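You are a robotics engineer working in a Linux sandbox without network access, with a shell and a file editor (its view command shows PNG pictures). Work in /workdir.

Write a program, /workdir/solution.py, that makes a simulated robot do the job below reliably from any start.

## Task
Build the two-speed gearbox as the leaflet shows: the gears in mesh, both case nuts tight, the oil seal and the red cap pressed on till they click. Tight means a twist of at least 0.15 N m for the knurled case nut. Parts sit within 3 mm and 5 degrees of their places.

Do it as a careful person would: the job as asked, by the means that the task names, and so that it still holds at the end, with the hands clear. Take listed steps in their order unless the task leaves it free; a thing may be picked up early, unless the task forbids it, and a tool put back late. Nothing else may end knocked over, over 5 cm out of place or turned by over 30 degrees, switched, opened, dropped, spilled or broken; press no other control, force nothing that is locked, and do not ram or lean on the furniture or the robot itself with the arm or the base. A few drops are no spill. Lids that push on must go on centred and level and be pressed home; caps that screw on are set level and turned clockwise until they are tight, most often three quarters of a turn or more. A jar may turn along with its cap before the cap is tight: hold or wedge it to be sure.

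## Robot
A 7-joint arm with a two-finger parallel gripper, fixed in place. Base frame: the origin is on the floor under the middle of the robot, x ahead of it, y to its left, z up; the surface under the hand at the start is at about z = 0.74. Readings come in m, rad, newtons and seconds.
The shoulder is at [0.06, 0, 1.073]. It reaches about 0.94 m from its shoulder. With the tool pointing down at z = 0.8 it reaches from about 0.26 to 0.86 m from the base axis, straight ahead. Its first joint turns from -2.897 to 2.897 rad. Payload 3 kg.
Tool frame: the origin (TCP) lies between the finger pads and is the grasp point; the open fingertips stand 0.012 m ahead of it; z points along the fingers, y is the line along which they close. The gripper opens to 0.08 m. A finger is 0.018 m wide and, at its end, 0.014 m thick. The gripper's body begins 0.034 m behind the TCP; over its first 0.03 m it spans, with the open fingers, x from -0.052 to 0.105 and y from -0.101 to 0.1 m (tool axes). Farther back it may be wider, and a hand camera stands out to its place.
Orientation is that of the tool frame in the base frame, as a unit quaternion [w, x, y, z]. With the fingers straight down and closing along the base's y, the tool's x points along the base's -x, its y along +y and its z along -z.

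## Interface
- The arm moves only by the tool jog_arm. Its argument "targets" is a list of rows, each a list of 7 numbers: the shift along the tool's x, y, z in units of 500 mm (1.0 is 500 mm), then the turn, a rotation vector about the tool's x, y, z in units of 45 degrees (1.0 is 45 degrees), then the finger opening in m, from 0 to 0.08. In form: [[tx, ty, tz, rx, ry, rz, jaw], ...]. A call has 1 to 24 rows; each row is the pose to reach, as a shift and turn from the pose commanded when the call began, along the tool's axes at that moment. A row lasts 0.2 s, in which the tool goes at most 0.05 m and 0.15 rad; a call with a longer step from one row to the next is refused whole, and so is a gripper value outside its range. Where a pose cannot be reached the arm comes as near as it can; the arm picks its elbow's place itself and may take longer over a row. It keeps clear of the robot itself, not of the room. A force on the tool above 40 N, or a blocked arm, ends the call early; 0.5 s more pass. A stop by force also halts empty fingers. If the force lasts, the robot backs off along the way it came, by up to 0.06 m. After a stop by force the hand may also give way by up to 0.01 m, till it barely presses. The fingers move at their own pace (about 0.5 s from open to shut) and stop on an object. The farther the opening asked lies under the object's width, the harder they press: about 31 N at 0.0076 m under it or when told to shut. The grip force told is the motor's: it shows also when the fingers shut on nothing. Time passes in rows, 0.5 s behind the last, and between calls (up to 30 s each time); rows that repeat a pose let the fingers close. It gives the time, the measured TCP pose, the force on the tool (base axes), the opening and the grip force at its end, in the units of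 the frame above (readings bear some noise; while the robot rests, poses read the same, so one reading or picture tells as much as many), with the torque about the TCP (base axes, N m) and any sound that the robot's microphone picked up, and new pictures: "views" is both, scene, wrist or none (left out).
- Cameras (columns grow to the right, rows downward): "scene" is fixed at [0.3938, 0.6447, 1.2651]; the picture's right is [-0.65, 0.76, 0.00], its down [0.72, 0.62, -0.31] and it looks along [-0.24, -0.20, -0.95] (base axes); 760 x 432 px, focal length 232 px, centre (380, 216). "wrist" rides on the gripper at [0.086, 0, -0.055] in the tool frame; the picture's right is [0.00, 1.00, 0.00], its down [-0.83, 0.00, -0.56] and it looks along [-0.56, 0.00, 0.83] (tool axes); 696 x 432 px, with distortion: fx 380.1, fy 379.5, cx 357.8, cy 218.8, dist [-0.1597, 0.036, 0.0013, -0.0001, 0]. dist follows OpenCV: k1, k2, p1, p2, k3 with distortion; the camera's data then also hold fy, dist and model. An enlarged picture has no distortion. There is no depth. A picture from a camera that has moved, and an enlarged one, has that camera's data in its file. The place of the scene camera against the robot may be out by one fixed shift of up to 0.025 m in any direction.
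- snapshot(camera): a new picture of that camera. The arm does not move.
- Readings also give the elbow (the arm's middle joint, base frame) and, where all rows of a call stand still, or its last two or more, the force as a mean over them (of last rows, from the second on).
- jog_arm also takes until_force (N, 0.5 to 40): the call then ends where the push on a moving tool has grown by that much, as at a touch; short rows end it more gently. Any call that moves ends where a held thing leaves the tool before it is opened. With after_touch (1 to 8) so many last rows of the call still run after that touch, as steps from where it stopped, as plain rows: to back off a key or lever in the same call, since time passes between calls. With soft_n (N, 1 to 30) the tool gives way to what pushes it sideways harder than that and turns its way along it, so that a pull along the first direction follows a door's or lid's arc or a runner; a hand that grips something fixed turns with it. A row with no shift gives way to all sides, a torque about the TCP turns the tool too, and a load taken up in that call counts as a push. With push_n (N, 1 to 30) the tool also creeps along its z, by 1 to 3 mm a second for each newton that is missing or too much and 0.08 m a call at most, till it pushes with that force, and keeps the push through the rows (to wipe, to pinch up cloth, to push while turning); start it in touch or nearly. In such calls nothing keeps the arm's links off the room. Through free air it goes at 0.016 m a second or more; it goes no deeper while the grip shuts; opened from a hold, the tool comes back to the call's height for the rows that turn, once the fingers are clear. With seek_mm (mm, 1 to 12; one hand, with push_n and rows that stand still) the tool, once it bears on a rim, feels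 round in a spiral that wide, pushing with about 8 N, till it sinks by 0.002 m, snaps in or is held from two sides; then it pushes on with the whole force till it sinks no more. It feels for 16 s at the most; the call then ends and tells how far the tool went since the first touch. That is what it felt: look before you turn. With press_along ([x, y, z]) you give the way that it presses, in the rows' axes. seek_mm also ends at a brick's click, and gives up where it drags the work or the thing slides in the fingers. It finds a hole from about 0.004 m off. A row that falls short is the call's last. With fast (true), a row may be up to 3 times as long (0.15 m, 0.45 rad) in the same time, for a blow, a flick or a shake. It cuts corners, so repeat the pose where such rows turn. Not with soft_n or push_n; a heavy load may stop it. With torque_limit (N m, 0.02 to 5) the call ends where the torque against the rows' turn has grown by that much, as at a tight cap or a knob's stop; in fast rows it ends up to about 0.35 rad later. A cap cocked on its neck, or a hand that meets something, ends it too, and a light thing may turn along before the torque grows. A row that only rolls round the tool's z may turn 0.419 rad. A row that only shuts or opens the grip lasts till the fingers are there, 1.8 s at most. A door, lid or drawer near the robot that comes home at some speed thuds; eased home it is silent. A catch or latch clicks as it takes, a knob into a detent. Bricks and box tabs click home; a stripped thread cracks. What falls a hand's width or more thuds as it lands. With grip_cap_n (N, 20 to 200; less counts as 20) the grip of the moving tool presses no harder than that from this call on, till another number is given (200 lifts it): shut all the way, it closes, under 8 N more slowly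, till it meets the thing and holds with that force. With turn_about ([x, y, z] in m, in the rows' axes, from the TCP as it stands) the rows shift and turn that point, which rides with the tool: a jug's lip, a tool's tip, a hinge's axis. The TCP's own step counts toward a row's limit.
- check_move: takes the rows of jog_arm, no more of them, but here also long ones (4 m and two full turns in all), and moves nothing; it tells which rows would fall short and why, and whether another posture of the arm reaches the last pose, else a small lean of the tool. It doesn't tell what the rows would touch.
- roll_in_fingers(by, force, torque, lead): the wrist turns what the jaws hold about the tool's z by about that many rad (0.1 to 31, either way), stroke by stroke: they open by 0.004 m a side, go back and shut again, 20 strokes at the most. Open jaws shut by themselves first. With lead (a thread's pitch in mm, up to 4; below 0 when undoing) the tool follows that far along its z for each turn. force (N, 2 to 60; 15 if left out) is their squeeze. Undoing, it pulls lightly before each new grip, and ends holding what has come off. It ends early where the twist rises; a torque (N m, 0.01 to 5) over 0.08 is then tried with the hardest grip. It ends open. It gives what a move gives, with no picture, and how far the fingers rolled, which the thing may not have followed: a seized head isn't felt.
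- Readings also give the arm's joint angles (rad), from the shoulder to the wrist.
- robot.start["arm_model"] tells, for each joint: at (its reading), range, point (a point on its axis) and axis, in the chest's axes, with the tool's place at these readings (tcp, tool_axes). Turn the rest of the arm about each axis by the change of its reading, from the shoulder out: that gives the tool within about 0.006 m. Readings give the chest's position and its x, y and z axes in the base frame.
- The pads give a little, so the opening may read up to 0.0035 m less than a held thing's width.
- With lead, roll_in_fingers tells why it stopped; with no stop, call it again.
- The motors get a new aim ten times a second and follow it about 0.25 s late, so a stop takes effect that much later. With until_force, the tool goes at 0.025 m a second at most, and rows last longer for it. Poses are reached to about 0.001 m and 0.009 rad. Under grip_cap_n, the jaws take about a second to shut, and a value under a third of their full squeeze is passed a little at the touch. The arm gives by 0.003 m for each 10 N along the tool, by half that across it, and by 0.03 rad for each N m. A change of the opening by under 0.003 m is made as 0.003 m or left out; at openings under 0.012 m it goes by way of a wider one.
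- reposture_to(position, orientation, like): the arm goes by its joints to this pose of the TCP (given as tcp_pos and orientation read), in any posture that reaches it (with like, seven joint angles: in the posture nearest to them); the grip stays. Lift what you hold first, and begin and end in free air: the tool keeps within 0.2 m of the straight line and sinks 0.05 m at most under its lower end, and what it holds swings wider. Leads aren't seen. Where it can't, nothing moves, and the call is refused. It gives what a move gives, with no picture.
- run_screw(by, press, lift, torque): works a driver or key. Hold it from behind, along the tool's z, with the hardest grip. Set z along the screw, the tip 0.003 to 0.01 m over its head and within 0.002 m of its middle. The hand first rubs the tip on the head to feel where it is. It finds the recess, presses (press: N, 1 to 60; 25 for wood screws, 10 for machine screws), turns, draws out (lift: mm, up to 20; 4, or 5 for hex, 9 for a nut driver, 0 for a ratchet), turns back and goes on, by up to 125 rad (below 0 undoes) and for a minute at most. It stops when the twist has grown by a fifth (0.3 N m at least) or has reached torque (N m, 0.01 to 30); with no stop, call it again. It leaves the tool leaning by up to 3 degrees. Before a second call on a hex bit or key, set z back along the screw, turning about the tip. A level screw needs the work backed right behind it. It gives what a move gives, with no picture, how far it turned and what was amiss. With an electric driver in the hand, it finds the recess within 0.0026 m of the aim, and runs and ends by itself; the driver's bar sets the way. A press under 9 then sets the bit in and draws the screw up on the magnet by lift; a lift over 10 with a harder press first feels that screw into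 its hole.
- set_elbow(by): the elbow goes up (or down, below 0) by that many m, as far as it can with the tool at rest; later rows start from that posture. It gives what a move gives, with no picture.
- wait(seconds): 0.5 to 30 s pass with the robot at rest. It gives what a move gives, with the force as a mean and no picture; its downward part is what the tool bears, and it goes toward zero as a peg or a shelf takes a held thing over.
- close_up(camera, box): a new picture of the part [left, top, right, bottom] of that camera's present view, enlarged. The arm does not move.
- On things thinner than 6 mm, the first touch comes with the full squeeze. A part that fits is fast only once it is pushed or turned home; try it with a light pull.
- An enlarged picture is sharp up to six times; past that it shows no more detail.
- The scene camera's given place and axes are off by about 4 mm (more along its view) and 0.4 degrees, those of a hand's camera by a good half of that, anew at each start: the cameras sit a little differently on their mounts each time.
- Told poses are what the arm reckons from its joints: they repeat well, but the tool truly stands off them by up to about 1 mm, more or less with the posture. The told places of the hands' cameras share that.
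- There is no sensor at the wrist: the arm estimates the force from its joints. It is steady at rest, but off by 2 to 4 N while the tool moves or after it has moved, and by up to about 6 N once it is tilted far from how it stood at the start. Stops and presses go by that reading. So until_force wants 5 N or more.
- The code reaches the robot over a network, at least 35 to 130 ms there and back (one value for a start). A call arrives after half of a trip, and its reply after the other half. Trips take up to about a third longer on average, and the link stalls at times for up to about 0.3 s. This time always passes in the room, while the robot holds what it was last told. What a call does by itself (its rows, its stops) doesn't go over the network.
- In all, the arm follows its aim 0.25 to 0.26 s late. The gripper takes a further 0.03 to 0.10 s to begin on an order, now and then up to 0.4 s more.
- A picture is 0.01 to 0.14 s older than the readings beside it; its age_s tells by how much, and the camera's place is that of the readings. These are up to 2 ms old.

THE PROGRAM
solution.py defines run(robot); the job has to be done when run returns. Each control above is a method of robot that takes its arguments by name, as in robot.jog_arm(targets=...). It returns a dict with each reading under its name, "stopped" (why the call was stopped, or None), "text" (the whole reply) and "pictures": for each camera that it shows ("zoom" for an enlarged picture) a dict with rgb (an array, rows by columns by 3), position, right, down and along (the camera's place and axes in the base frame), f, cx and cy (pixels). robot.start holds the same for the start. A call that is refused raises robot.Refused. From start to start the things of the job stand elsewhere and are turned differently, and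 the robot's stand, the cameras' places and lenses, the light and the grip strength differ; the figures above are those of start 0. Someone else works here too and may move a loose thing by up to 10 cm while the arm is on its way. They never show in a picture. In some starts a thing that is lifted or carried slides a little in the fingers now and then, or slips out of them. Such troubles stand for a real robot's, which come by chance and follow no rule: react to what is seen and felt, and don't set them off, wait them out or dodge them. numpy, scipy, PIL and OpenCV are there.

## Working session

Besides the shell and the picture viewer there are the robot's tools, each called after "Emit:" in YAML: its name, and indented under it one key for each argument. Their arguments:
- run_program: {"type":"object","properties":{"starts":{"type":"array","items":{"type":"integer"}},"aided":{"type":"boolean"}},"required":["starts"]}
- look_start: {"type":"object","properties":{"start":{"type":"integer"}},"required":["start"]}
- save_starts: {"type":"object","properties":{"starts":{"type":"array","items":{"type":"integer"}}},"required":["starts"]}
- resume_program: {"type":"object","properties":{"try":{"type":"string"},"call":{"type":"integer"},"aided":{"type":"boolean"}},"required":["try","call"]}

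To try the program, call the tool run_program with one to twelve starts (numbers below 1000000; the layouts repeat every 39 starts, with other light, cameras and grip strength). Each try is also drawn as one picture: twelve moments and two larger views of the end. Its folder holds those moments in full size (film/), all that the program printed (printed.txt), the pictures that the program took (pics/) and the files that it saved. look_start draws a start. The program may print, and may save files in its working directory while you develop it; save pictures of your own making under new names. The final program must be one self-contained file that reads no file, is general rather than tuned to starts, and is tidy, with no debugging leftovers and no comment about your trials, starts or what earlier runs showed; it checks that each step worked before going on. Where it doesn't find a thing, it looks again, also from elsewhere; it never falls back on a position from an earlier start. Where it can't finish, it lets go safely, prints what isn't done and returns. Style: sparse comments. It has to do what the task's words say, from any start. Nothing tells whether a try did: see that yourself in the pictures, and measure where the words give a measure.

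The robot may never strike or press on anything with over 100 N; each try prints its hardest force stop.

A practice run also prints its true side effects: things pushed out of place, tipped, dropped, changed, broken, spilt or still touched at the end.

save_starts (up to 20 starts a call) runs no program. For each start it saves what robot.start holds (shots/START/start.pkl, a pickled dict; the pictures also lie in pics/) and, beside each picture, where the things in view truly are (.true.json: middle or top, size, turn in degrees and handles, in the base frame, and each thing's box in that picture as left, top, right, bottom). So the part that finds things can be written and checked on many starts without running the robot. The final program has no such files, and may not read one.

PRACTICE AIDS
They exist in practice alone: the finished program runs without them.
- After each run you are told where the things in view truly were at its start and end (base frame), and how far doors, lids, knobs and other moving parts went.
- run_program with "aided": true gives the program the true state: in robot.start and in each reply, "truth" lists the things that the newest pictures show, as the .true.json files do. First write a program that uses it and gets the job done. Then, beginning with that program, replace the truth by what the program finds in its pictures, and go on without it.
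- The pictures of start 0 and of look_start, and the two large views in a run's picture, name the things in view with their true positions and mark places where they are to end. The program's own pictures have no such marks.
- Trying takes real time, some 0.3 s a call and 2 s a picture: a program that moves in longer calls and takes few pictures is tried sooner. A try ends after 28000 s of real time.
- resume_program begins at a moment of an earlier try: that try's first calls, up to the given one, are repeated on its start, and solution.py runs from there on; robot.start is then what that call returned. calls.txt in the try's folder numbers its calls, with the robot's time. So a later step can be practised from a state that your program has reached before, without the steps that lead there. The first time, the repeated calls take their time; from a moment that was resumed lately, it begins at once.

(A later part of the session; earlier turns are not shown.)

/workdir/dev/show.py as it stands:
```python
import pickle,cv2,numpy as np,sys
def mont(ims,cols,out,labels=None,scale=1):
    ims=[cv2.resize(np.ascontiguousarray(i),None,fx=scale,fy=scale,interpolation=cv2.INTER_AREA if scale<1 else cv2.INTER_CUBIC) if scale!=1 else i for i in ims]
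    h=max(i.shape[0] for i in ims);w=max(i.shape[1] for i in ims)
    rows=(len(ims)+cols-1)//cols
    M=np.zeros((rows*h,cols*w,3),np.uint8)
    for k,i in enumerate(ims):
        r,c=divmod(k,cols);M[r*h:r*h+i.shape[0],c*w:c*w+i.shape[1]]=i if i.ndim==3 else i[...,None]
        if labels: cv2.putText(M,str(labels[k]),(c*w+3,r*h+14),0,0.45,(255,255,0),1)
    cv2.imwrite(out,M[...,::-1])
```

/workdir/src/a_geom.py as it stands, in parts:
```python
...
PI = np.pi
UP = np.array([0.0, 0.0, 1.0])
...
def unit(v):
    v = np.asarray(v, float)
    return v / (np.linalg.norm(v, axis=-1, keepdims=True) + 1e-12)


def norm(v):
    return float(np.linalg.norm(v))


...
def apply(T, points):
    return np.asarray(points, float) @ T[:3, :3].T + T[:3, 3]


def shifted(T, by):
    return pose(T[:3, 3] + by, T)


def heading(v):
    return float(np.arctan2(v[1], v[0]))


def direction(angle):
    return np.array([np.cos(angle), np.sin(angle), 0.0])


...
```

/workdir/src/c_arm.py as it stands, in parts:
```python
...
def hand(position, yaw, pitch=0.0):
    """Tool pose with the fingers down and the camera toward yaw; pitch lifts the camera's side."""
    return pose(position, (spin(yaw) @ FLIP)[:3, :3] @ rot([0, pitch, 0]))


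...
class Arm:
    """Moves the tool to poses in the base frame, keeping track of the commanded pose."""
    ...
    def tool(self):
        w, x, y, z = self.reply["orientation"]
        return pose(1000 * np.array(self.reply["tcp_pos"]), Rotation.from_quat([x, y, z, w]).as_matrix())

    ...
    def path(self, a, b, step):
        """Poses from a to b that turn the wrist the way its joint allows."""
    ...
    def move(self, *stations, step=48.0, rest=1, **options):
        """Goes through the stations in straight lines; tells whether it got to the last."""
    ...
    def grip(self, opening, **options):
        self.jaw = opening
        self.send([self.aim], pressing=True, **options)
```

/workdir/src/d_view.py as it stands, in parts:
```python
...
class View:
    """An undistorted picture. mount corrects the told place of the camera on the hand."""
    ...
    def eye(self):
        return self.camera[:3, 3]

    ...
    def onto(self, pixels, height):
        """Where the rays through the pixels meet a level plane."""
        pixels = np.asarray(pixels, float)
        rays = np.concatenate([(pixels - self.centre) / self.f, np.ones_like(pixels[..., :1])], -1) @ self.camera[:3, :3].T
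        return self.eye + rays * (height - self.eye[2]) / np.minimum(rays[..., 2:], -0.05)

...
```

View /workdir/v/m1.png

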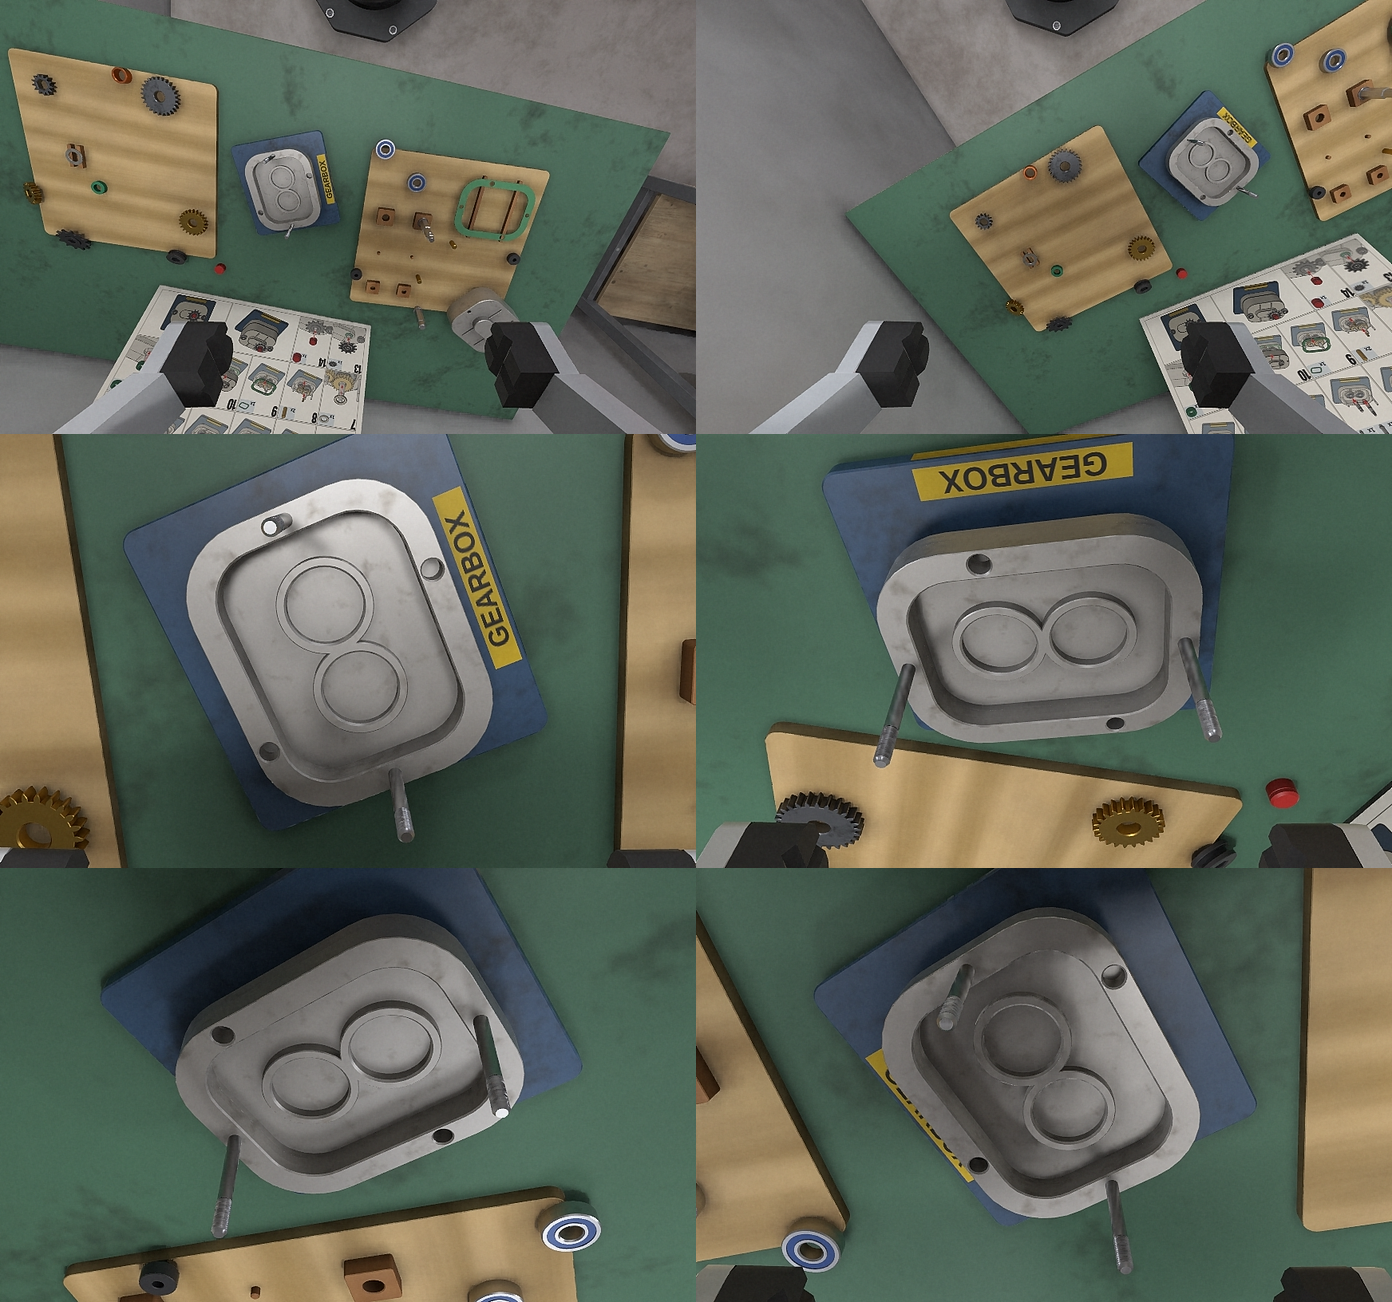

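View /workdir/v/m2.png

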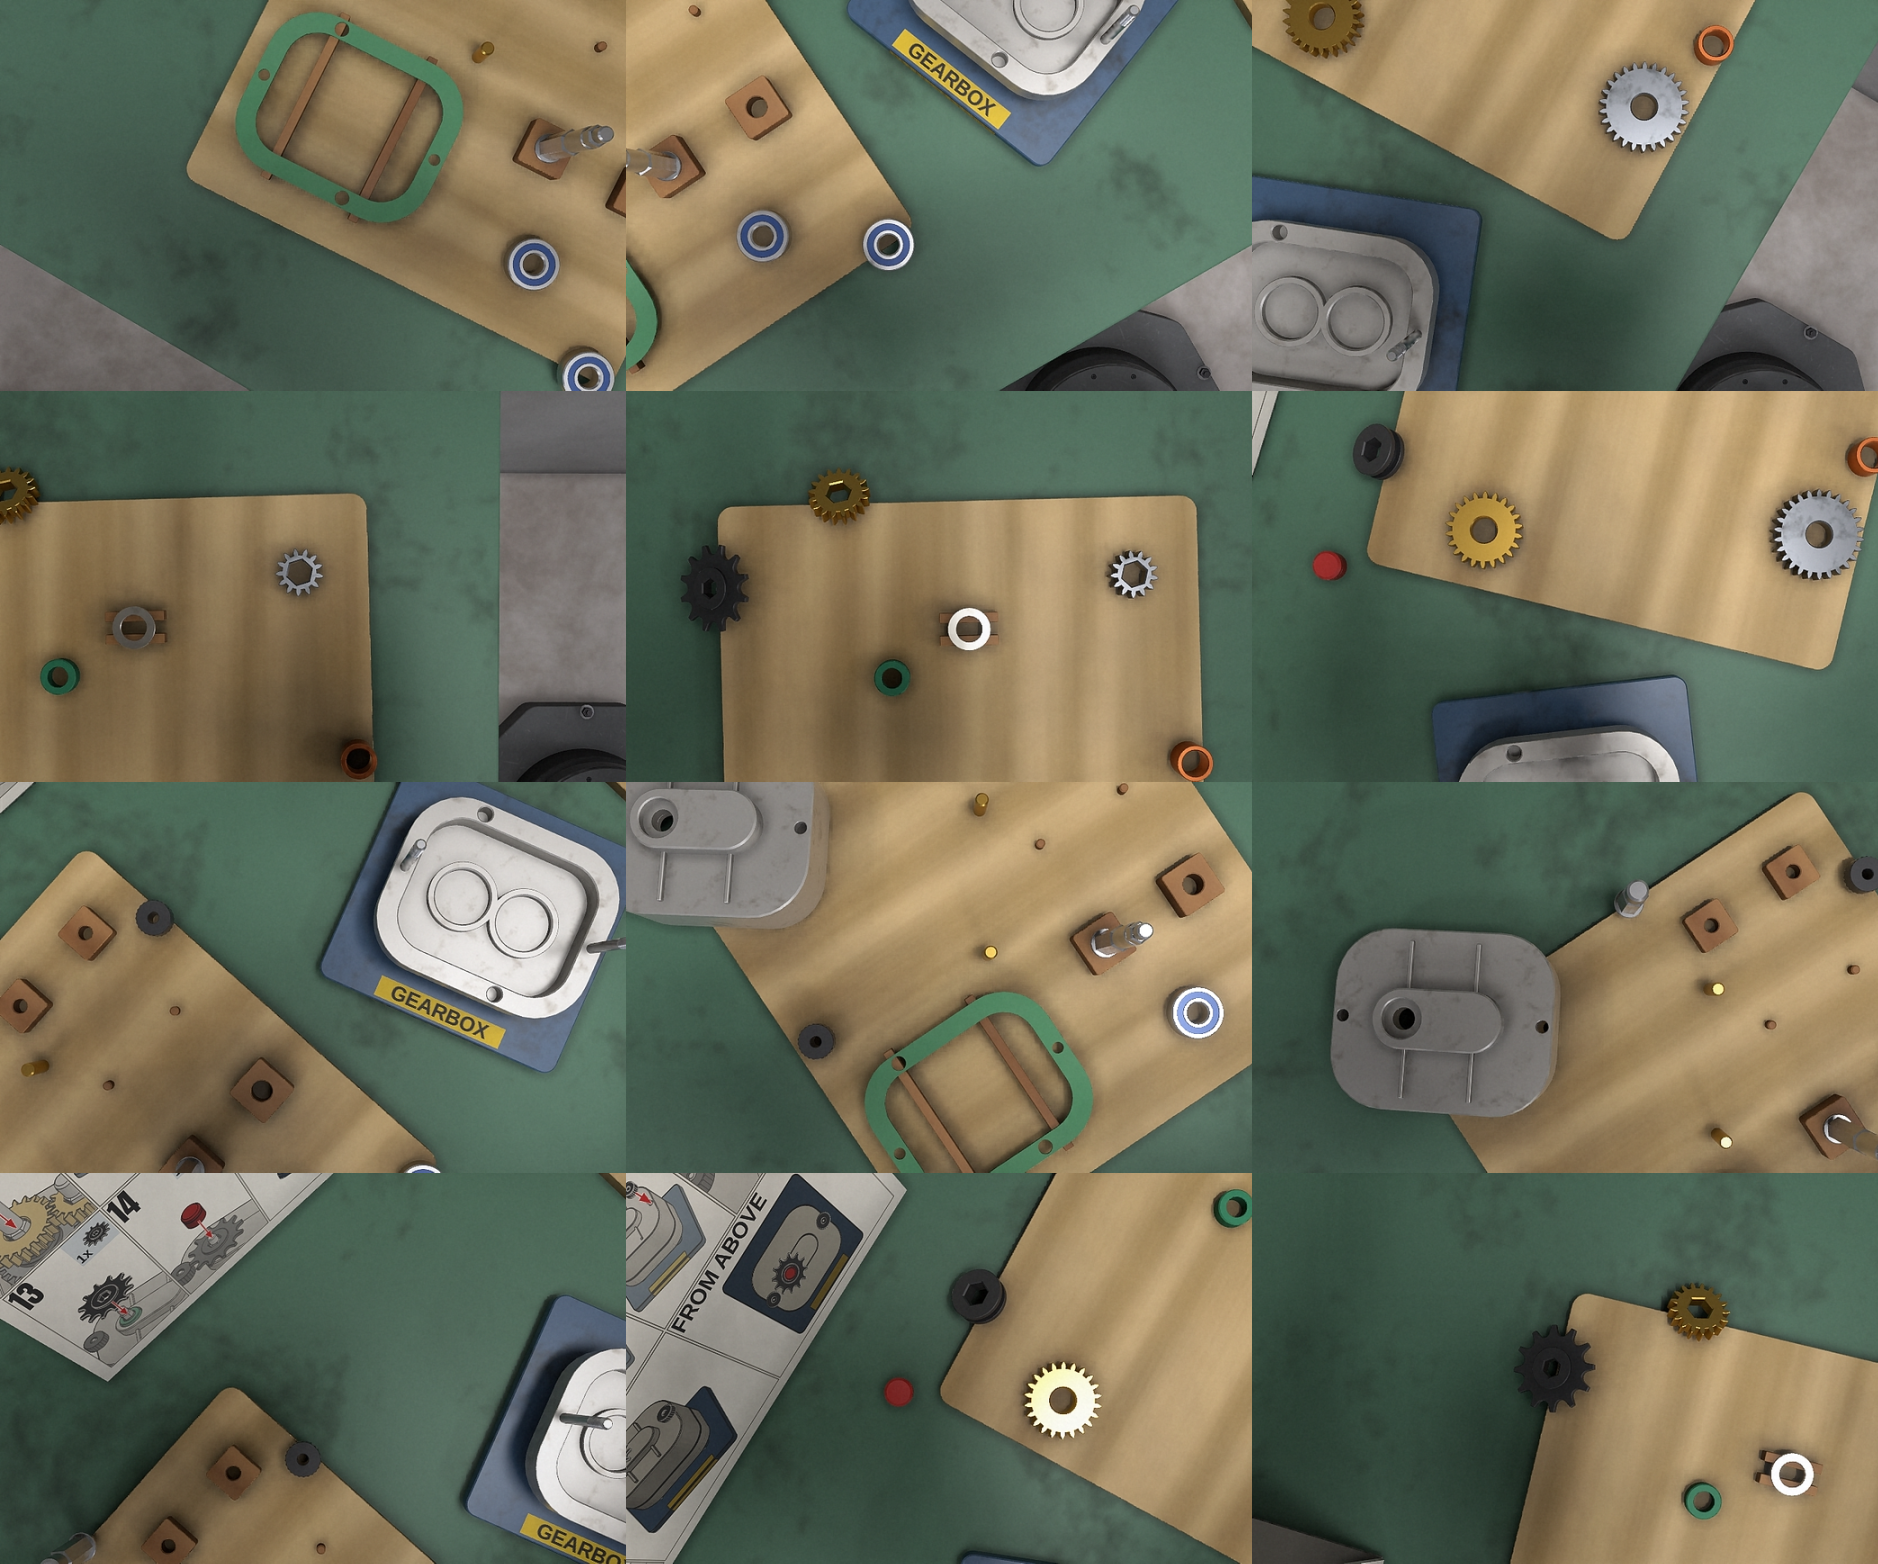

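```bash
cd /workdir && python3 -c "
import json,glob
f=sorted(glob.glob('shots/1/pics/*.true.json'));print(f)
d=json.load(open(f[0]))
print(json.dumps(d)[:3500])
"; cat t_truth.py; cat dev/shapefit.py
```

```text
['shots/1/pics/000_scene.true.json', 'shots/1/pics/000_wrist.true.json']
{"time_s": 0.0, "things": [{"name": "gearbox case", "centre": [0.447, 0.368, 0.787], "size": [0.16, 0.15, 0.095], "yaw": -113.0, "tilt": 0, "foot_top_z": [0.74, 0.835], "box": [289, 170, 363, 246]}, {"name": "ball bearing", "centre": [0.263, 0.48, 0.754], "size": [0.032, 0.032, 0.01], "yaw": 171.0, "tilt": 0, "foot_top_z": [0.749, 0.759], "box": [406, 225, 420, 239]}, {"name": "ball bearing", "centre": [0.277, 0.404, 0.754], "size": [0.032, 0.032, 0.01], "yaw": -148.0, "tilt": 0, "foot_top_z": [0.749, 0.759], "box": [391, 200, 404, 213]}, {"name": "long main shaft", "centre": [0.289, 0.546, 0.791], "size": [0.018, 0.018, 0.082], "yaw": -41.0, "tilt": 0, "foot_top_z": [0.75, 0.832], "box": [408, 250, 419, 265]}, {"name": "short lay shaft", "centre": [0.387, 0.704, 0.777], "size": [0.018, 0.018, 0.057], "yaw": -83.0, "tilt": 0, "foot_top_z": [0.749, 0.806], "box": [385, 350, 395, 363]}, {"name": "large gear", "centre": [0.52, 0.152, 0.753], "size": [0.056, 0.055, 0.009], "yaw": -43.0, "tilt": 0, "foot_top_z": [0.749, 0.758], "box": [278, 141, 299, 158]}, {"name": "small pinion", "centre": [0.653, 0.045, 0.753], "size": [0.029, 0.029, 0.009], "yaw": -117.0, "tilt": 0, "foot_top_z": [0.749, 0.758], "box": [233, 127, 244, 136]}, {"name": "black selector ring", "centre": [0.699, 0.362, 0.753], "size": [0.032, 0.032, 0.012], "yaw": -98.0, "tilt": 29, "foot_top_z": [0.737, 0.769], "box": [213, 226, 228, 240]}, {"name": "bronze spacer", "centre": [0.545, 0.1, 0.755], "size": [0.022, 0.022, 0.012],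 "yaw": 141.0, "tilt": 0, "foot_top_z": [0.749, 0.761], "box": [272, 133, 282, 142]}, {"name": "large brass gear", "centre": [0.624, 0.329, 0.753], "size": [0.048, 0.047, 0.009], "yaw": -163.0, "tilt": 0, "foot_top_z": [0.749, 0.758], "box": [242, 204, 264, 223]}, {"name": "small brass gear", "centre": [0.815, 0.14, 0.752], "size": [0.037, 0.038, 0.009], "yaw": 4.0, "tilt": 26, "foot_top_z": [0.736, 0.767], "box": [169, 163, 184, 176]}, {"name": "thrust washer", "centre": [0.7, 0.141, 0.758], "size": [0.026, 0.026, 0.002], "yaw": -43.0, "tilt": 0, "foot_top_z": [0.757, 0.759], "box": [215, 155, 225, 163]}, {"name": "green case gasket", "centre": [0.176, 0.595, 0.758], "size": [0.128, 0.104, 0.002], "yaw": -41.0, "tilt": 0, "foot_top_z": [0.757, 0.758], "box": [437, 242, 500, 301]}, {"name": "gearbox cover", "centre": [0.29, 0.79, 0.771], "size": [0.128, 0.104, 0.047], "yaw": -78.0, "tilt": 6, "foot_top_z": [0.739, 0.804], "box": [419, 346, 502, 432]}, {"name": "chain sprocket", "centre": [0.828, 0.235, 0.753], "size": [0.053, 0.053, 0.008], "yaw": 136.0, "tilt": 25, "foot_top_z": [0.737, 0.768], "box": [158, 190, 176, 211]}, {"name": "knurled case nut", "centre": [0.442, 0.57, 0.755], "size": [0.022, 0.022, 0.013], "yaw": 138.0, "tilt": 0, "foot_top_z": [0.749, 0.762], "box": [341, 286, 352, 298]}]}
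import json,pickle,numpy as np,collections
allr=collections.defaultdict(list)
for s in range(39):
    T=[]
    for c in('scene','wrist'):
        for t in json.load(open(f'shots/{s}/pics/000_{c}.true.json'))['things']:
            if not any(u['name']==t['name'] and u['centre']==t['centre'] for u in T): T.append(t)
    d=pickle.load(open(f'shots/{s}/start.pkl','rb'))
    case=[t for t in T if t['name']=='gearbox case'][0]
    print(s,len(T),'case',case['centre'],case['yaw'],'r=%.2f'%np.hypot(*case['centre'][:2]),'tcp',d['tcp_pos'],d['orientation'],'sh',d['chest position'],'cam',d['pictures']['scene']['position'],d['pictures']['scene']['f'], d['pictures']['wrist']['f'])
    a=np.radians(case['yaw']);R=np.array([[np.cos(a),np.sin(a)],[-np.sin(a),np.cos(a)]])
    for t in T:
        p=R@(np.array(t['centre'][:2])-case['centre'][:2])
        allr[t['name']].append((s,*p,t['foot_top_z'][0]-case['foot_top_z'][0],t['tilt'],np.hypot(*t['centre'][:2]),*t['size'],(t['yaw']-case['yaw']+180)%360-180))
np.set_printoptions(precision=3,suppress=True,linewidth=200)
for k,v in allr.items():
    v=np.array(v);print(k,len(v));print('  min',v.min(0)[1:]);print('  max',v.max(0)[1:])
import sys,pickle;sys.path.insert(0,'dev')
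for f in('src/a_geom.py','src/b_shape.py','dev/vis0.py'):exec(open(f).read())
from show import mont
np.set_printoptions(precision=2,suppress=True,linewidth=160)
def step(T,d): return pose(T[:3,3]+d[:3],rot(d[3:]/100)@T[:3,:3])
def shapefit(make,par,T,views,free,reaches=(16,10,6,4,3,2.5,2.5),posew=(0,0,0,0,0,0),fixw=None,perview=None):
    par=dict(par);nv=len(views)
    for reach in reaches:
        sh=make(par);rows=[];rhs=[];W=[];vid=[]
        pert=[make({**par,k:par[k]+0.05}) for k in free]
        for iv,v in enumerate(views):
            eye=apply(inv(T),v.T[:3,3]);P0,T0=sh.edges(eye);P=apply(T,P0);Tn=T0@T[:3,:3].T
            uv,n,off,w=v.match(P,Tn,reach)
            J=[((v.project(apply(step(T,e*.01),P0))-uv)*n).sum(1)/.01 for e in np.eye(6)]
            f0=View.fix.copy()
            for e in np.eye(6):
                View.fix=step(f0,e*.01);J.append(((v.project(P)-uv)*n).sum(1)/.01)
            View.fix=f0
            from scipy.spatial import cKDTree
            for s2 in pert:
                Q,TQ=s2.edges(eye);d,k=cKDTree(np.c_[Q*1,np.abs(TQ)*3]).query(np.c_[P0,np.abs(T0)*3],k=6)
                D=Q[k]-P0[:,None];D-=TQ[k]*(D*TQ[k]).sum(2,keepdims=True);b=np.linalg.norm(D,axis=2).argmin(1);D=D[np.arange(len(b)),b]
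                D[np.linalg.norm(D,axis=1)>0.12]=0
                J.append(((v.project(apply(T,P0+D))-uv)*n).sum(1)/.05)
            for jv in range(nv):
                for a in range(3): J.append(J[a]*(jv==iv))
            rows.append(np.array(J).T);rhs.append(off);W.append(w);vid.append(np.full(len(w),iv))
        A=np.vstack(rows);b=np.concatenate(rhs);W=np.concatenate(W);x=np.zeros(A.shape[1])
        reg=np.r_[np.array(posew)+1e-3,[1e9]*6 if fixw is None else fixw,[3.]*len(free),[perview or 1e9]*(3*nv)]
        for _ in range(6):
            w=W/(1+((b-A@x)/(reach/4))**2)
            x=np.linalg.solve(A.T@(A*w[:,None])+np.diag(reg),A.T@(w*b))
        T=step(T,x[:6]);View.fix=step(View.fix,x[6:12])
        for k,d in zip(free,x[12:]):par[k]+=d
        pv=x[12+len(free):].reshape(-1,3)
        for v,d in zip(views,pv): v.told=shifted(v.told,-d);v.moved=getattr(v,'moved',0)-d
    r=b-A@x
    print('rms',np.sqrt((w*r*r).sum()/w.sum()),'inl',((np.abs(r)<1)*W).mean(),'pos',T[:3,3],'rot',np.degrees(rotvec(T)))
    print({k:round(float(par[k]),2) for k in par})
    return par,T
```

```bash
cd /workdir && cat > dev/odd.py <<'E'
import json,numpy as np,collections
n=collections.Counter()
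for s in range(39):
    T=[]
    for c in('scene','wrist'):
        for t in json.load(open(f'shots/{s}/pics/000_{c}.true.json'))['things']:
            if not any(u['name']==t['name'] and u['centre']==t['centre'] for u in T): T.append(t)
    o=[]
    for t in T:
        n[t['name']]+=1
        r=np.hypot(t['centre'][0]-.06,t['centre'][1])*1000
        if t['tilt']>40 or r>795 or r<270 or (t['tilt']>2 and 'shaft' in t['name']+'') or (t['tilt']>2 and 'dowel' in t['name']): o.append(f"{t['name'].split()[-2] if 'shaft' in t['name'] else t['name'].split()[-1]}(t{t['tilt']} r{r:.0f} z{t['centre'][2]*1000:.0f})")
    print(s,len(T),*o)
print(n)
E
python3 dev/odd.py
```

```text
0 16
1 16 cover(t6 r823 z771) sprocket(t25 r803 z753)
2 16 gear(t21 r812 z753) gear(t0 r811 z753)
3 16
4 16 gear(t17 r862 z752)
5 16 pinion(t0 r853 z753) gear(t0 r832 z753)
6 16
7 16
8 16 gear(t0 r877 z753)
9 16 gear(t0 r844 z753) nut(t90 r662 z751)
10 16 pinion(t0 r832 z753) ring(t0 r808 z755)
11 16 sprocket(t0 r833 z753) nut(t51 r555 z750)
12 16 pinion(t39 r801 z752) ring(t0 r825 z755) gear(t0 r858 z753)
13 16 pinion(t0 r795 z753) ring(t0 r797 z755)
14 16 gear(t17 r871 z751) sprocket(t21 r862 z751)
15 16 spacer(t37 r868 z751)
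16 16 spacer(t0 r830 z755)
17 16 lay(t94 r383 z748) spacer(t90 r636 z751)
18 16 dowel(t90 r573 z744)
19 16
20 16 pinion(t36 r861 z752) spacer(t0 r851 z755)
21 16
22 16 ring(t0 r845 z755)
23 16 gear(t0 r809 z753)
24 16 cover(t6 r859 z771)
25 16 pinion(t0 r830 z753)
26 16
27 16 pinion(t0 r809 z753) gear(t0 r803 z753)
28 16 lay(t94 r645 z748) pinion(t0 r807 z753) spacer(t0 r802 z755) gear(t0 r851 z753)
29 16 ring(t0 r839 z755) gear(t0 r825 z753) sprocket(t21 r854 z751)
30 16
31 16
32 16 ring(t0 r828 z755)
33 16 ring(t0 r806 z755) sprocket(t0 r825 z753)
34 16 spacer(t34 r824 z751) gear(t0 r832 z753)
35 16 pinion(t0 r833 z753)
36 16
37 16 spacer(t0 r834 z755) gear(t0 r810 z753)
38 16
Counter({'ball bearing': 78, 'brass dowel': 55, 'gearbox case': 39, 'long main shaft': 39, 'short lay shaft': 39, 'large gear': 39, 'large brass gear': 39, 'small brass gear': 39, 'green case gasket': 39, 'gearbox cover': 39, 'small pinion': 38, 'black selector ring': 38, 'bronze spacer': 37, 'thrust washer': 37, 'chain sprocket': 20, 'knurled case nut': 8, 'green oil seal': 1})
```

```bash
cd /workdir && cat > dev/probe.py <<'E'
def run(robot):
    arm=Arm(robot)
    import pickle
    C=np.array(CASE0)
    arm.grip(20)
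    def down(T,depth):
        arm.move(shifted(T,[0,0,60]),T,rest=2)
        arm.move(shifted(T,[0,0,-depth]),step=5,rest=0,until_force=6)
        z=arm.tool[2,3];st=arm.reply['stopped'];f=arm.reply['ft_force'][2]
        arm.move(shifted(T,[0,0,60]))
        return z,bool(st),f
    for sgn in(1,-1):
      for off,side in((22,0),(26,0),(30,0),(39,0),(48,0),(60,0),(75,0),(90,0),(104,0),(39,18),(39,28),(85,20),(85,30)):
        if sgn<0 and off>60: continue
        stud=apply(C,[58,0,95]);out=heading(C[:3,0])
        yaw=out+PI if sgn>0 else out
        T=hand(stud+direction(out)*off+direction(out+PI/2)*side+UP*-25,yaw)
        z,st,f=down(T,42)
        print('stud x',sgn*off,'y',side,'tool z of contact %.1f'%(z-stud[2]),st,f)
    arm.move(hand((150,330,950),0))
    for p in(0,30,40,50,60,75,-15,-25,-35,-45,-60):
        a=np.radians(p);need=max(12*np.cos(a)+9*abs(np.sin(a)),(52*np.sin(a)-34*np.cos(a)),(-105*np.sin(a)-34*np.cos(a)))
        T=hand((150,330,740+need+8),0,a)
        z,st,f=down(T,45)
        print('pitch',p,'height %.1f'%(z-740),st,f,np.round(arm.reply['joint angles'],2))
    arm.move(hand((150,330,950),0))
E
python3 - <<'E'
import pickle
C=pickle.load(open('/workdir/dev/case1.pkl','rb'))[1];print(C)
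open('/workdir/dev/c0.py','w').write('CASE0=%r\n'%C.round(4).tolist())
E
cat src/a_geom.py src/b_shape.py src/c_arm.py dev/c0.py dev/probe.py > solution.py
```

```text
[[ 9.99534730e-01  3.05012141e-02  5.61791320e-08  1.48142263e+02]
 [-3.05012141e-02  9.99534730e-01 -4.91498830e-08  5.79664929e+02]
 [-5.76521246e-08  4.74134833e-08  1.00000000e+00  7.40368163e+02]
 [ 0.00000000e+00  0.00000000e+00  0.00000000e+00  1.00000000e+00]]
```

Emit:
run_program:
  starts: [0]

```text
start 0: the program ran to its end; ended at 173 s after 100 calls; force stops 7, the hardest at 70 N; side effects: none; picture: runs/010_start0/film.png
truly, at the start (base frame, m): gearbox case middle [0.149, 0.58, 0.787], turned -2.0 degrees; ball bearing middle [-0.022, 0.628, 0.754], turned 104.0 degrees; ball bearing middle [-0.124, 0.578, 0.754], turned -18.0 degrees; long main shaft middle [-0.067, 0.53, 0.791], turned 0.0 degrees; short lay shaft middle [0.029, 0.45, 0.777], turned -53.0 degrees; large gear middle [0.348, 0.425, 0.753], turned 56.0 degrees; small pinion middle [0.494, 0.41, 0.753], turned -97.0 degrees; black selector ring middle [0.559, 0.418, 0.755], turned 88.0 degrees; bronze spacer middle [0.559, 0.616, 0.755], turned -35.0 degrees; large brass gear middle [0.329, 0.554, 0.753], turned -17.0 degrees; small brass gear middle [0.411, 0.688, 0.753], turned 107.0 degrees; thrust washer middle [0.492, 0.531, 0.758], turned -2.0 degrees; brass dowel middle [0.035, 0.699, 0.76], turned -111.0 degrees; green case gasket middle [-0.184, 0.493, 0.758], turned 0.0 degrees; gearbox cover middle [-0.238, 0.644, 0.773], turned -77.0 degrees; chain sprocket middle [0.327, 0.634, 0.753], turned -2.0 degrees
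truly, at the end (base frame, m): gearbox case middle [0.149, 0.58, 0.787], turned -2.0 degrees; ball bearing middle [-0.022, 0.628, 0.754], turned 104.0 degrees; ball bearing middle [-0.124, 0.578, 0.754], turned -18.0 degrees; long main shaft middle [-0.067, 0.53, 0.791], turned 0.0 degrees; short lay shaft middle [0.029, 0.45, 0.777], turned -53.0 degrees; large gear middle [0.348, 0.425, 0.753], turned 56.0 degrees; small pinion middle [0.494, 0.41, 0.753], turned -97.0 degrees; black selector ring middle [0.559, 0.418, 0.755], turned 88.0 degrees; bronze spacer middle [0.559, 0.616, 0.755], turned -35.0 degrees; large brass gear middle [0.329, 0.554, 0.753], turned -17.0 degrees; small brass gear middle [0.411, 0.688, 0.753], turned 107.0 degrees; thrust washer middle [0.492, 0.531, 0.758], turned -2.0 degrees; brass dowel middle [0.035, 0.699, 0.76], turned -111.0 degrees; brass dowel middle [-0.06, 0.724, 0.751], turned -90.0 degrees; green case gasket middle [-0.184, 0.493, 0.758], turned 0.0 degrees; gearbox cover middle [-0.238, 0.644, 0.773], turned -77.0 degrees
stud x 22 y 0 tool z of contact -67.0 False 3.0
stud x 26 y 0 tool z of contact -67.7 False 0.2
stud x 30 y 0 tool z of contact -67.4 False 2.5
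stud x 39 y 0 tool z of contact -67.4 False 1.6
stud x 48 y 0 tool z of contact -67.2 False 0.9
stud x 60 y 0 tool z of contact -66.9 False -0.1
stud x 75 y 0 tool z of contact -63.3 True 2.0
stud x 90 y 0 tool z of contact -52.9 True 2.8
stud x 104 y 0 tool z of contact -61.3 True 0.6
stud x 39 y 18 tool z of contact -67.4 False 2.0
stud x 39 y 28 tool z of contact -67.6 False 0.5
stud x 85 y 20 tool z of contact -67.0 False 2.0
stud x 85 y 30 tool z of contact -67.3 False -1.0
stud x -22 y 0 tool z of contact -67.4 False 0.4
stud x -26 y 0 tool z of contact -67.5 False 0.2
stud x -30 y 0 tool z of contact -45.7 True 2.3
stud x -39 y 0 tool z of contact -45.4 True 1.2
stud x -48 y 0 tool z of contact -45.6 True 2.3
stud x -60 y 0 tool z of contact -67.1 False 0.1
stud x -39 y 18 tool z of contact -45.6 True 1.7
stud x -39 y 28 tool z of contact -66.9 False 1.8
pitch 0 height 12.3 True 0.6 [ 0.4   0.06  0.84  2.89 -0.22  0.21 -1.68]
pitch 30 height 15.7 True 1.7 [ 0.76  0.07  0.62  2.79 -1.29  0.58 -0.56]
pitch 40 height 15.4 True 0.8 [ 0.82  0.12  0.68  2.77 -1.36  0.8  -0.4 ]
pitch 50 height 14.7 True 5.6 [ 0.89  0.2   0.71  2.74 -1.38  1.03 -0.3 ]
pitch 60 height 22.6 True 1.3 [ 0.98  0.26  0.73  2.7  -1.38  1.26 -0.22]
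pitch 75 height 38.3 True 7.1 [ 1.12  0.41  0.69  2.63 -1.37  1.6  -0.14]
pitch -15 height 14.2 True -0.2 [ 0.56  0.06  0.72  2.82  0.55  0.41 -2.38]
pitch -25 height 15.0 True 1.9 [ 0.45  0.11  0.74  2.75  0.64  0.57 -2.54]
pitch -35 height 15.2 True 1.6 [ 0.34  0.11  0.76  2.7   0.68  0.8  -2.62]
pitch -45 height 32.4 True 0.2 [ 0.25  0.14  0.76  2.63  0.68  0.99 -2.67]
pitch -60 height 60.5 True -0.1 [ 0.16  0.25  0.75  2.53  0.66  1.24 -2.69]
```

```bash
cd /workdir
python3 - <<'E'
import json,pickle,numpy as np
z=set();
for s in range(39):
    for t in json.load(open(f'shots/{s}/pics/000_scene.true.json'))['things']:
        if t['name']=='gearbox case': z.add(tuple(t['foot_top_z']))
print(z)
ch=set()
for s in range(39):
    d=pickle.load(open(f'shots/{s}/start.pkl','rb'));ch.add(tuple(np.round(d['chest position'],3)))
print(ch, d.keys()); print(d['arm_model'])
print(d['text'][:600])
E
```

```text
{(0.74, 0.835)}
{(np.float64(-0.0), np.float64(0.0), np.float64(1.073))} dict_keys(['stopped', 'text', 'time_s', 'tcp_pos', 'orientation', 'ft_force', 'wrist_torque', 'grip_width', 'gripper_force', 'joint angles', 'elbow', 'chest position', 'chest axes', 'pictures', 'arm_model'])
{'at': [0.7669, -0.22689, 0.00785, 2.30785, 0.00401, 1.05854, 0.77475], 'range': [[-2.86234, 2.86234], [-1.72788, 1.72788], [-2.86234, 2.86234], [0.10472, 3.03687], [-2.86234, 2.86234], [-0.57596, 3.12414], [-3.64774, 2.07694]], 'point': [[0.06, 0.0, 0.0], [0.06, 0.0, 0.0], [0.0088, -0.0493, 0.3079], [0.0662, 0.0069, 0.3265], [0.3347, 0.2693, 0.211], [0.3347, 0.2693, 0.211], [0.3978, 0.331, 0.1042]], 'axis': [[0.0, 0.0, 1.0], [-0.6939, 0.72, 0.0], [-0.162, -0.1561, 0.9744], [-0.6994, 0.7148, -0.0018], [0.6244, 0.6097, -0.4882], [-0.698, 0.7161, 0.0017], [0.0003, 0.0028, -1.0]], 'slides': [False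, False, False, False, False, False, False], 'tcp': [0.3978, 0.3313, 0.0042], 'tool_axes': [[-1.0, 0.0021, -0.0003], [0.0021, 1.0, 0.0028], [0.0003, 0.0028, -1.0]]}
time_s: 0.0
tcp_pos: [0.3977, 0.3312, 1.0772]
orientation: [0.0, 0.001, 1.0, 0.002]
ft_force: [0.0, 0.0, 0.0]
wrist_torque: [0.0, 0.0, 0.0]
grip_width: 0.0801
gripper_force: 0.0
joint angles: [0.766, -0.227, 0.007, 2.307, 0.003, 1.059, 0.775]
elbow: [0.066, 0.0069, 1.399]
chest position: [-0.0003, 0.0, 1.0728]
chest axes: [[1.0, 0.0, 0.0], [0.0, 1.0, 0.0], [0.0, 0.0, 1.0]]
```

Emit:
save_starts:
  starts: [39,78,500]

```text
shots/39: start.pkl, pics/000_scene.true.json, pics/000_wrist.true.json
shots/78: start.pkl, pics/000_scene.true.json, pics/000_wrist.true.json
shots/500: start.pkl, pics/000_scene.true.json, pics/000_wrist.true.json
```

```bash
cd /workdir && python3 - <<'E'
import json,pickle,numpy as np
for s in (0,39,78,32,500):
    T=json.load(open(f'shots/{s}/pics/000_scene.true.json'))['things']
    d=pickle.load(open(f'shots/{s}/start.pkl','rb'))
    print(s,d['tcp_pos'],[(t['centre'],t['yaw']) for t in T[:4]],T[0]['foot_top_z'])
E
cat > /tmp/s.py <<'E'
import sys; sys.path.insert(0,'dev')
from show import *
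ims=[]
for s in (0,2,9):
    L=pickle.load(open(f'runs/009_start{s}/survey.pkl','rb'))
    ims+=[l['pic']['rgb'] for l in L[:2]]
mont(ims,2,'v/m1.png')
E
python3 /tmp/s.py
```

```text
0 [0.0415, 0.5546, 1.0715] [([0.149, 0.58, 0.787], -2.0), ([-0.022, 0.628, 0.754], 104.0), ([-0.124, 0.578, 0.754], -18.0), ([-0.067, 0.53, 0.791], 0.0)] [0.74, 0.835]
39 [0.2216, 0.3793, 1.0556] [([0.149, 0.58, 0.787], -2.0), ([-0.022, 0.628, 0.754], 104.0), ([-0.124, 0.578, 0.754], -18.0), ([-0.067, 0.53, 0.791], 0.0)] [0.74, 0.835]
78 [0.168, 0.4022, 1.0109] [([0.149, 0.58, 0.787], -2.0), ([-0.022, 0.628, 0.754], 104.0), ([-0.124, 0.578, 0.754], -18.0), ([-0.067, 0.53, 0.791], 0.0)] [0.74, 0.835]
32 [0.4772, 0.0883, 0.9895] [([0.608, -0.157, 0.787], 2.0), ([0.706, 0.112, 0.754], 162.0), ([0.764, 0.126, 0.754], -45.0), ([0.58, 0.067, 0.791], -90.0)] [0.74, 0.835]
500 [0.3122, -0.3808, 1.0347] [([0.608, -0.157, 0.787], 2.0), ([0.706, 0.112, 0.754], 162.0), ([0.764, 0.126, 0.754], -45.0), ([0.58, 0.067, 0.791], -90.0)] [0.74, 0.835]
```

View /workdir/v/m1.png

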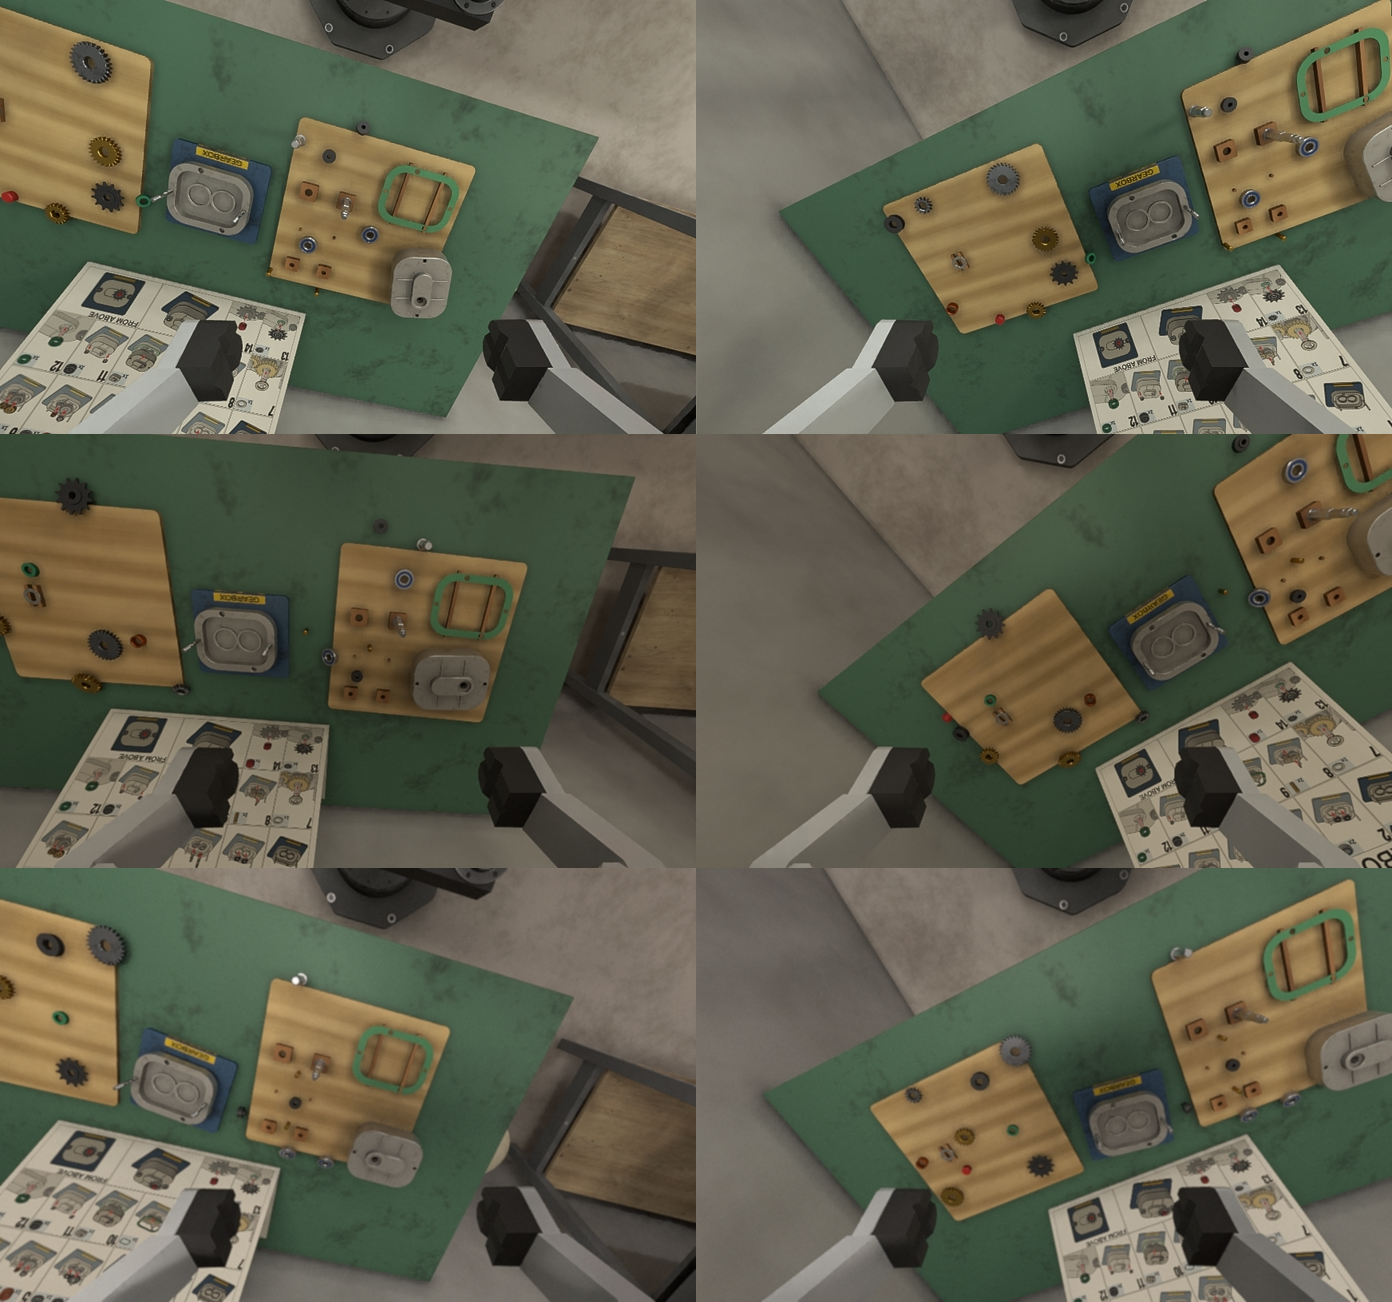

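```bash
cd /workdir && cat > /tmp/s.py <<'E'
import sys,pickle; sys.path.insert(0,'dev')
from show import *
for f in 'a_geom b_shape c_arm d_view'.split(): exec(open(f'src/{f}.py').read())
np.set_printoptions(precision=1,suppress=True,linewidth=160)
for s in (0,1,2,9):
    L=pickle.load(open(f'runs/009_start{s}/survey.pkl','rb'))
    V=[View(l['pic'],l['tool']) for l in L[:2]]
    sf=cv2.SIFT_create();K=[sf.detectAndCompute(cv2.resize(cv2.cvtColor(v.rgb,cv2.COLOR_RGB2GRAY),None,fx=2,fy=2),None) for v in V]
    m=[a for a,b in cv2.BFMatcher().knnMatch(K[0][1],K[1][1],k=2) if a.distance<.7*b.distance]
    P=[]
    for a in m:
        p=[(np.array(K[0][0][a.queryIdx].pt)+.5)/2-.5,(np.array(K[1][0][a.trainIdx].pt)+.5)/2-.5]
        d=[unit(v.onto(q,700)-v.eye) for v,q in zip(V,p)]
        A=sum(np.eye(3)-np.outer(x,x) for x in d);b=sum((np.eye(3)-np.outer(x,x))@v.eye for x,v in zip(d,V))
        X=np.linalg.solve(A,b);e=norm(np.cross(X-V[0].eye,d[0]))
        if e<2 and X[2]>700 and p[0][1]>260 and p[0][0]<330: P.append(X)
    P=np.array(P);best=None
    for _ in range(500):
        q=P[np.random.choice(len(P),3,False)];n=unit(np.cross(q[1]-q[0],q[2]-q[0]));inl=np.abs((P-q[0])@n)<2.5
        if best is None or inl.sum()>best.sum(): best=inl
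    Q=P[best];c=Q.mean(0);n=np.linalg.svd(Q-c)[2][2];n*=np.sign(n[2])
    print(s,len(P),best.sum(),'slope',np.degrees(np.arccos(n[2])).round(1),'faces',np.degrees(heading(n)).round(1),Q[:,2].min(),Q[:,2].max())
    def hit(v,px):
        d=v.onto(px,700)-v.eye;return v.eye+d*((c-v.eye)@n)/(d@n)
    if s==0: print(hit(V[0],[87,262]),hit(V[0],[306,314]),hit(V[1],[1073-696,332]),hit(V[1],[1276-696,264]))
    if s==1: print(hit(V[0],[160,285]),hit(V[0],[371,326]))
    if s==2: print(hit(V[0],[111,709-434]),hit(V[0],[328,725-434]))
E
python3 /tmp/s.py; cat > /tmp/s2.py <<'E'
import sys,pickle; sys.path.insert(0,'dev')
from show import *
mont([pickle.load(open(f'shots/{s}/start.pkl','rb'))['pictures']['scene']['rgb'] for s in (0,1)],2,'v/m1.png')
E
python3 /tmp/s2.py
```

```text
0 82 82 slope 54.8 faces -89.7 716.5553909668977 991.6763765591257
[362.3 778.1 754.2] [-54.4 779.2 758.7] [364.7 775.8 750.8] [-42.5 778.2 757.4]
1 46 39 slope 59.8 faces -137.4 764.4916899393094 905.8317749999029
[773.3 386.  753.5] [488.9 693.6 752.1]
2 53 53 slope 58.7 faces -136.4 746.8639367371136 940.972038248884
[873.9 219.2 752.3] [585.5 517.2 747.2]
9 40 40 slope 51.3 faces -85.6 734.7224815795671 897.6644263647502
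```

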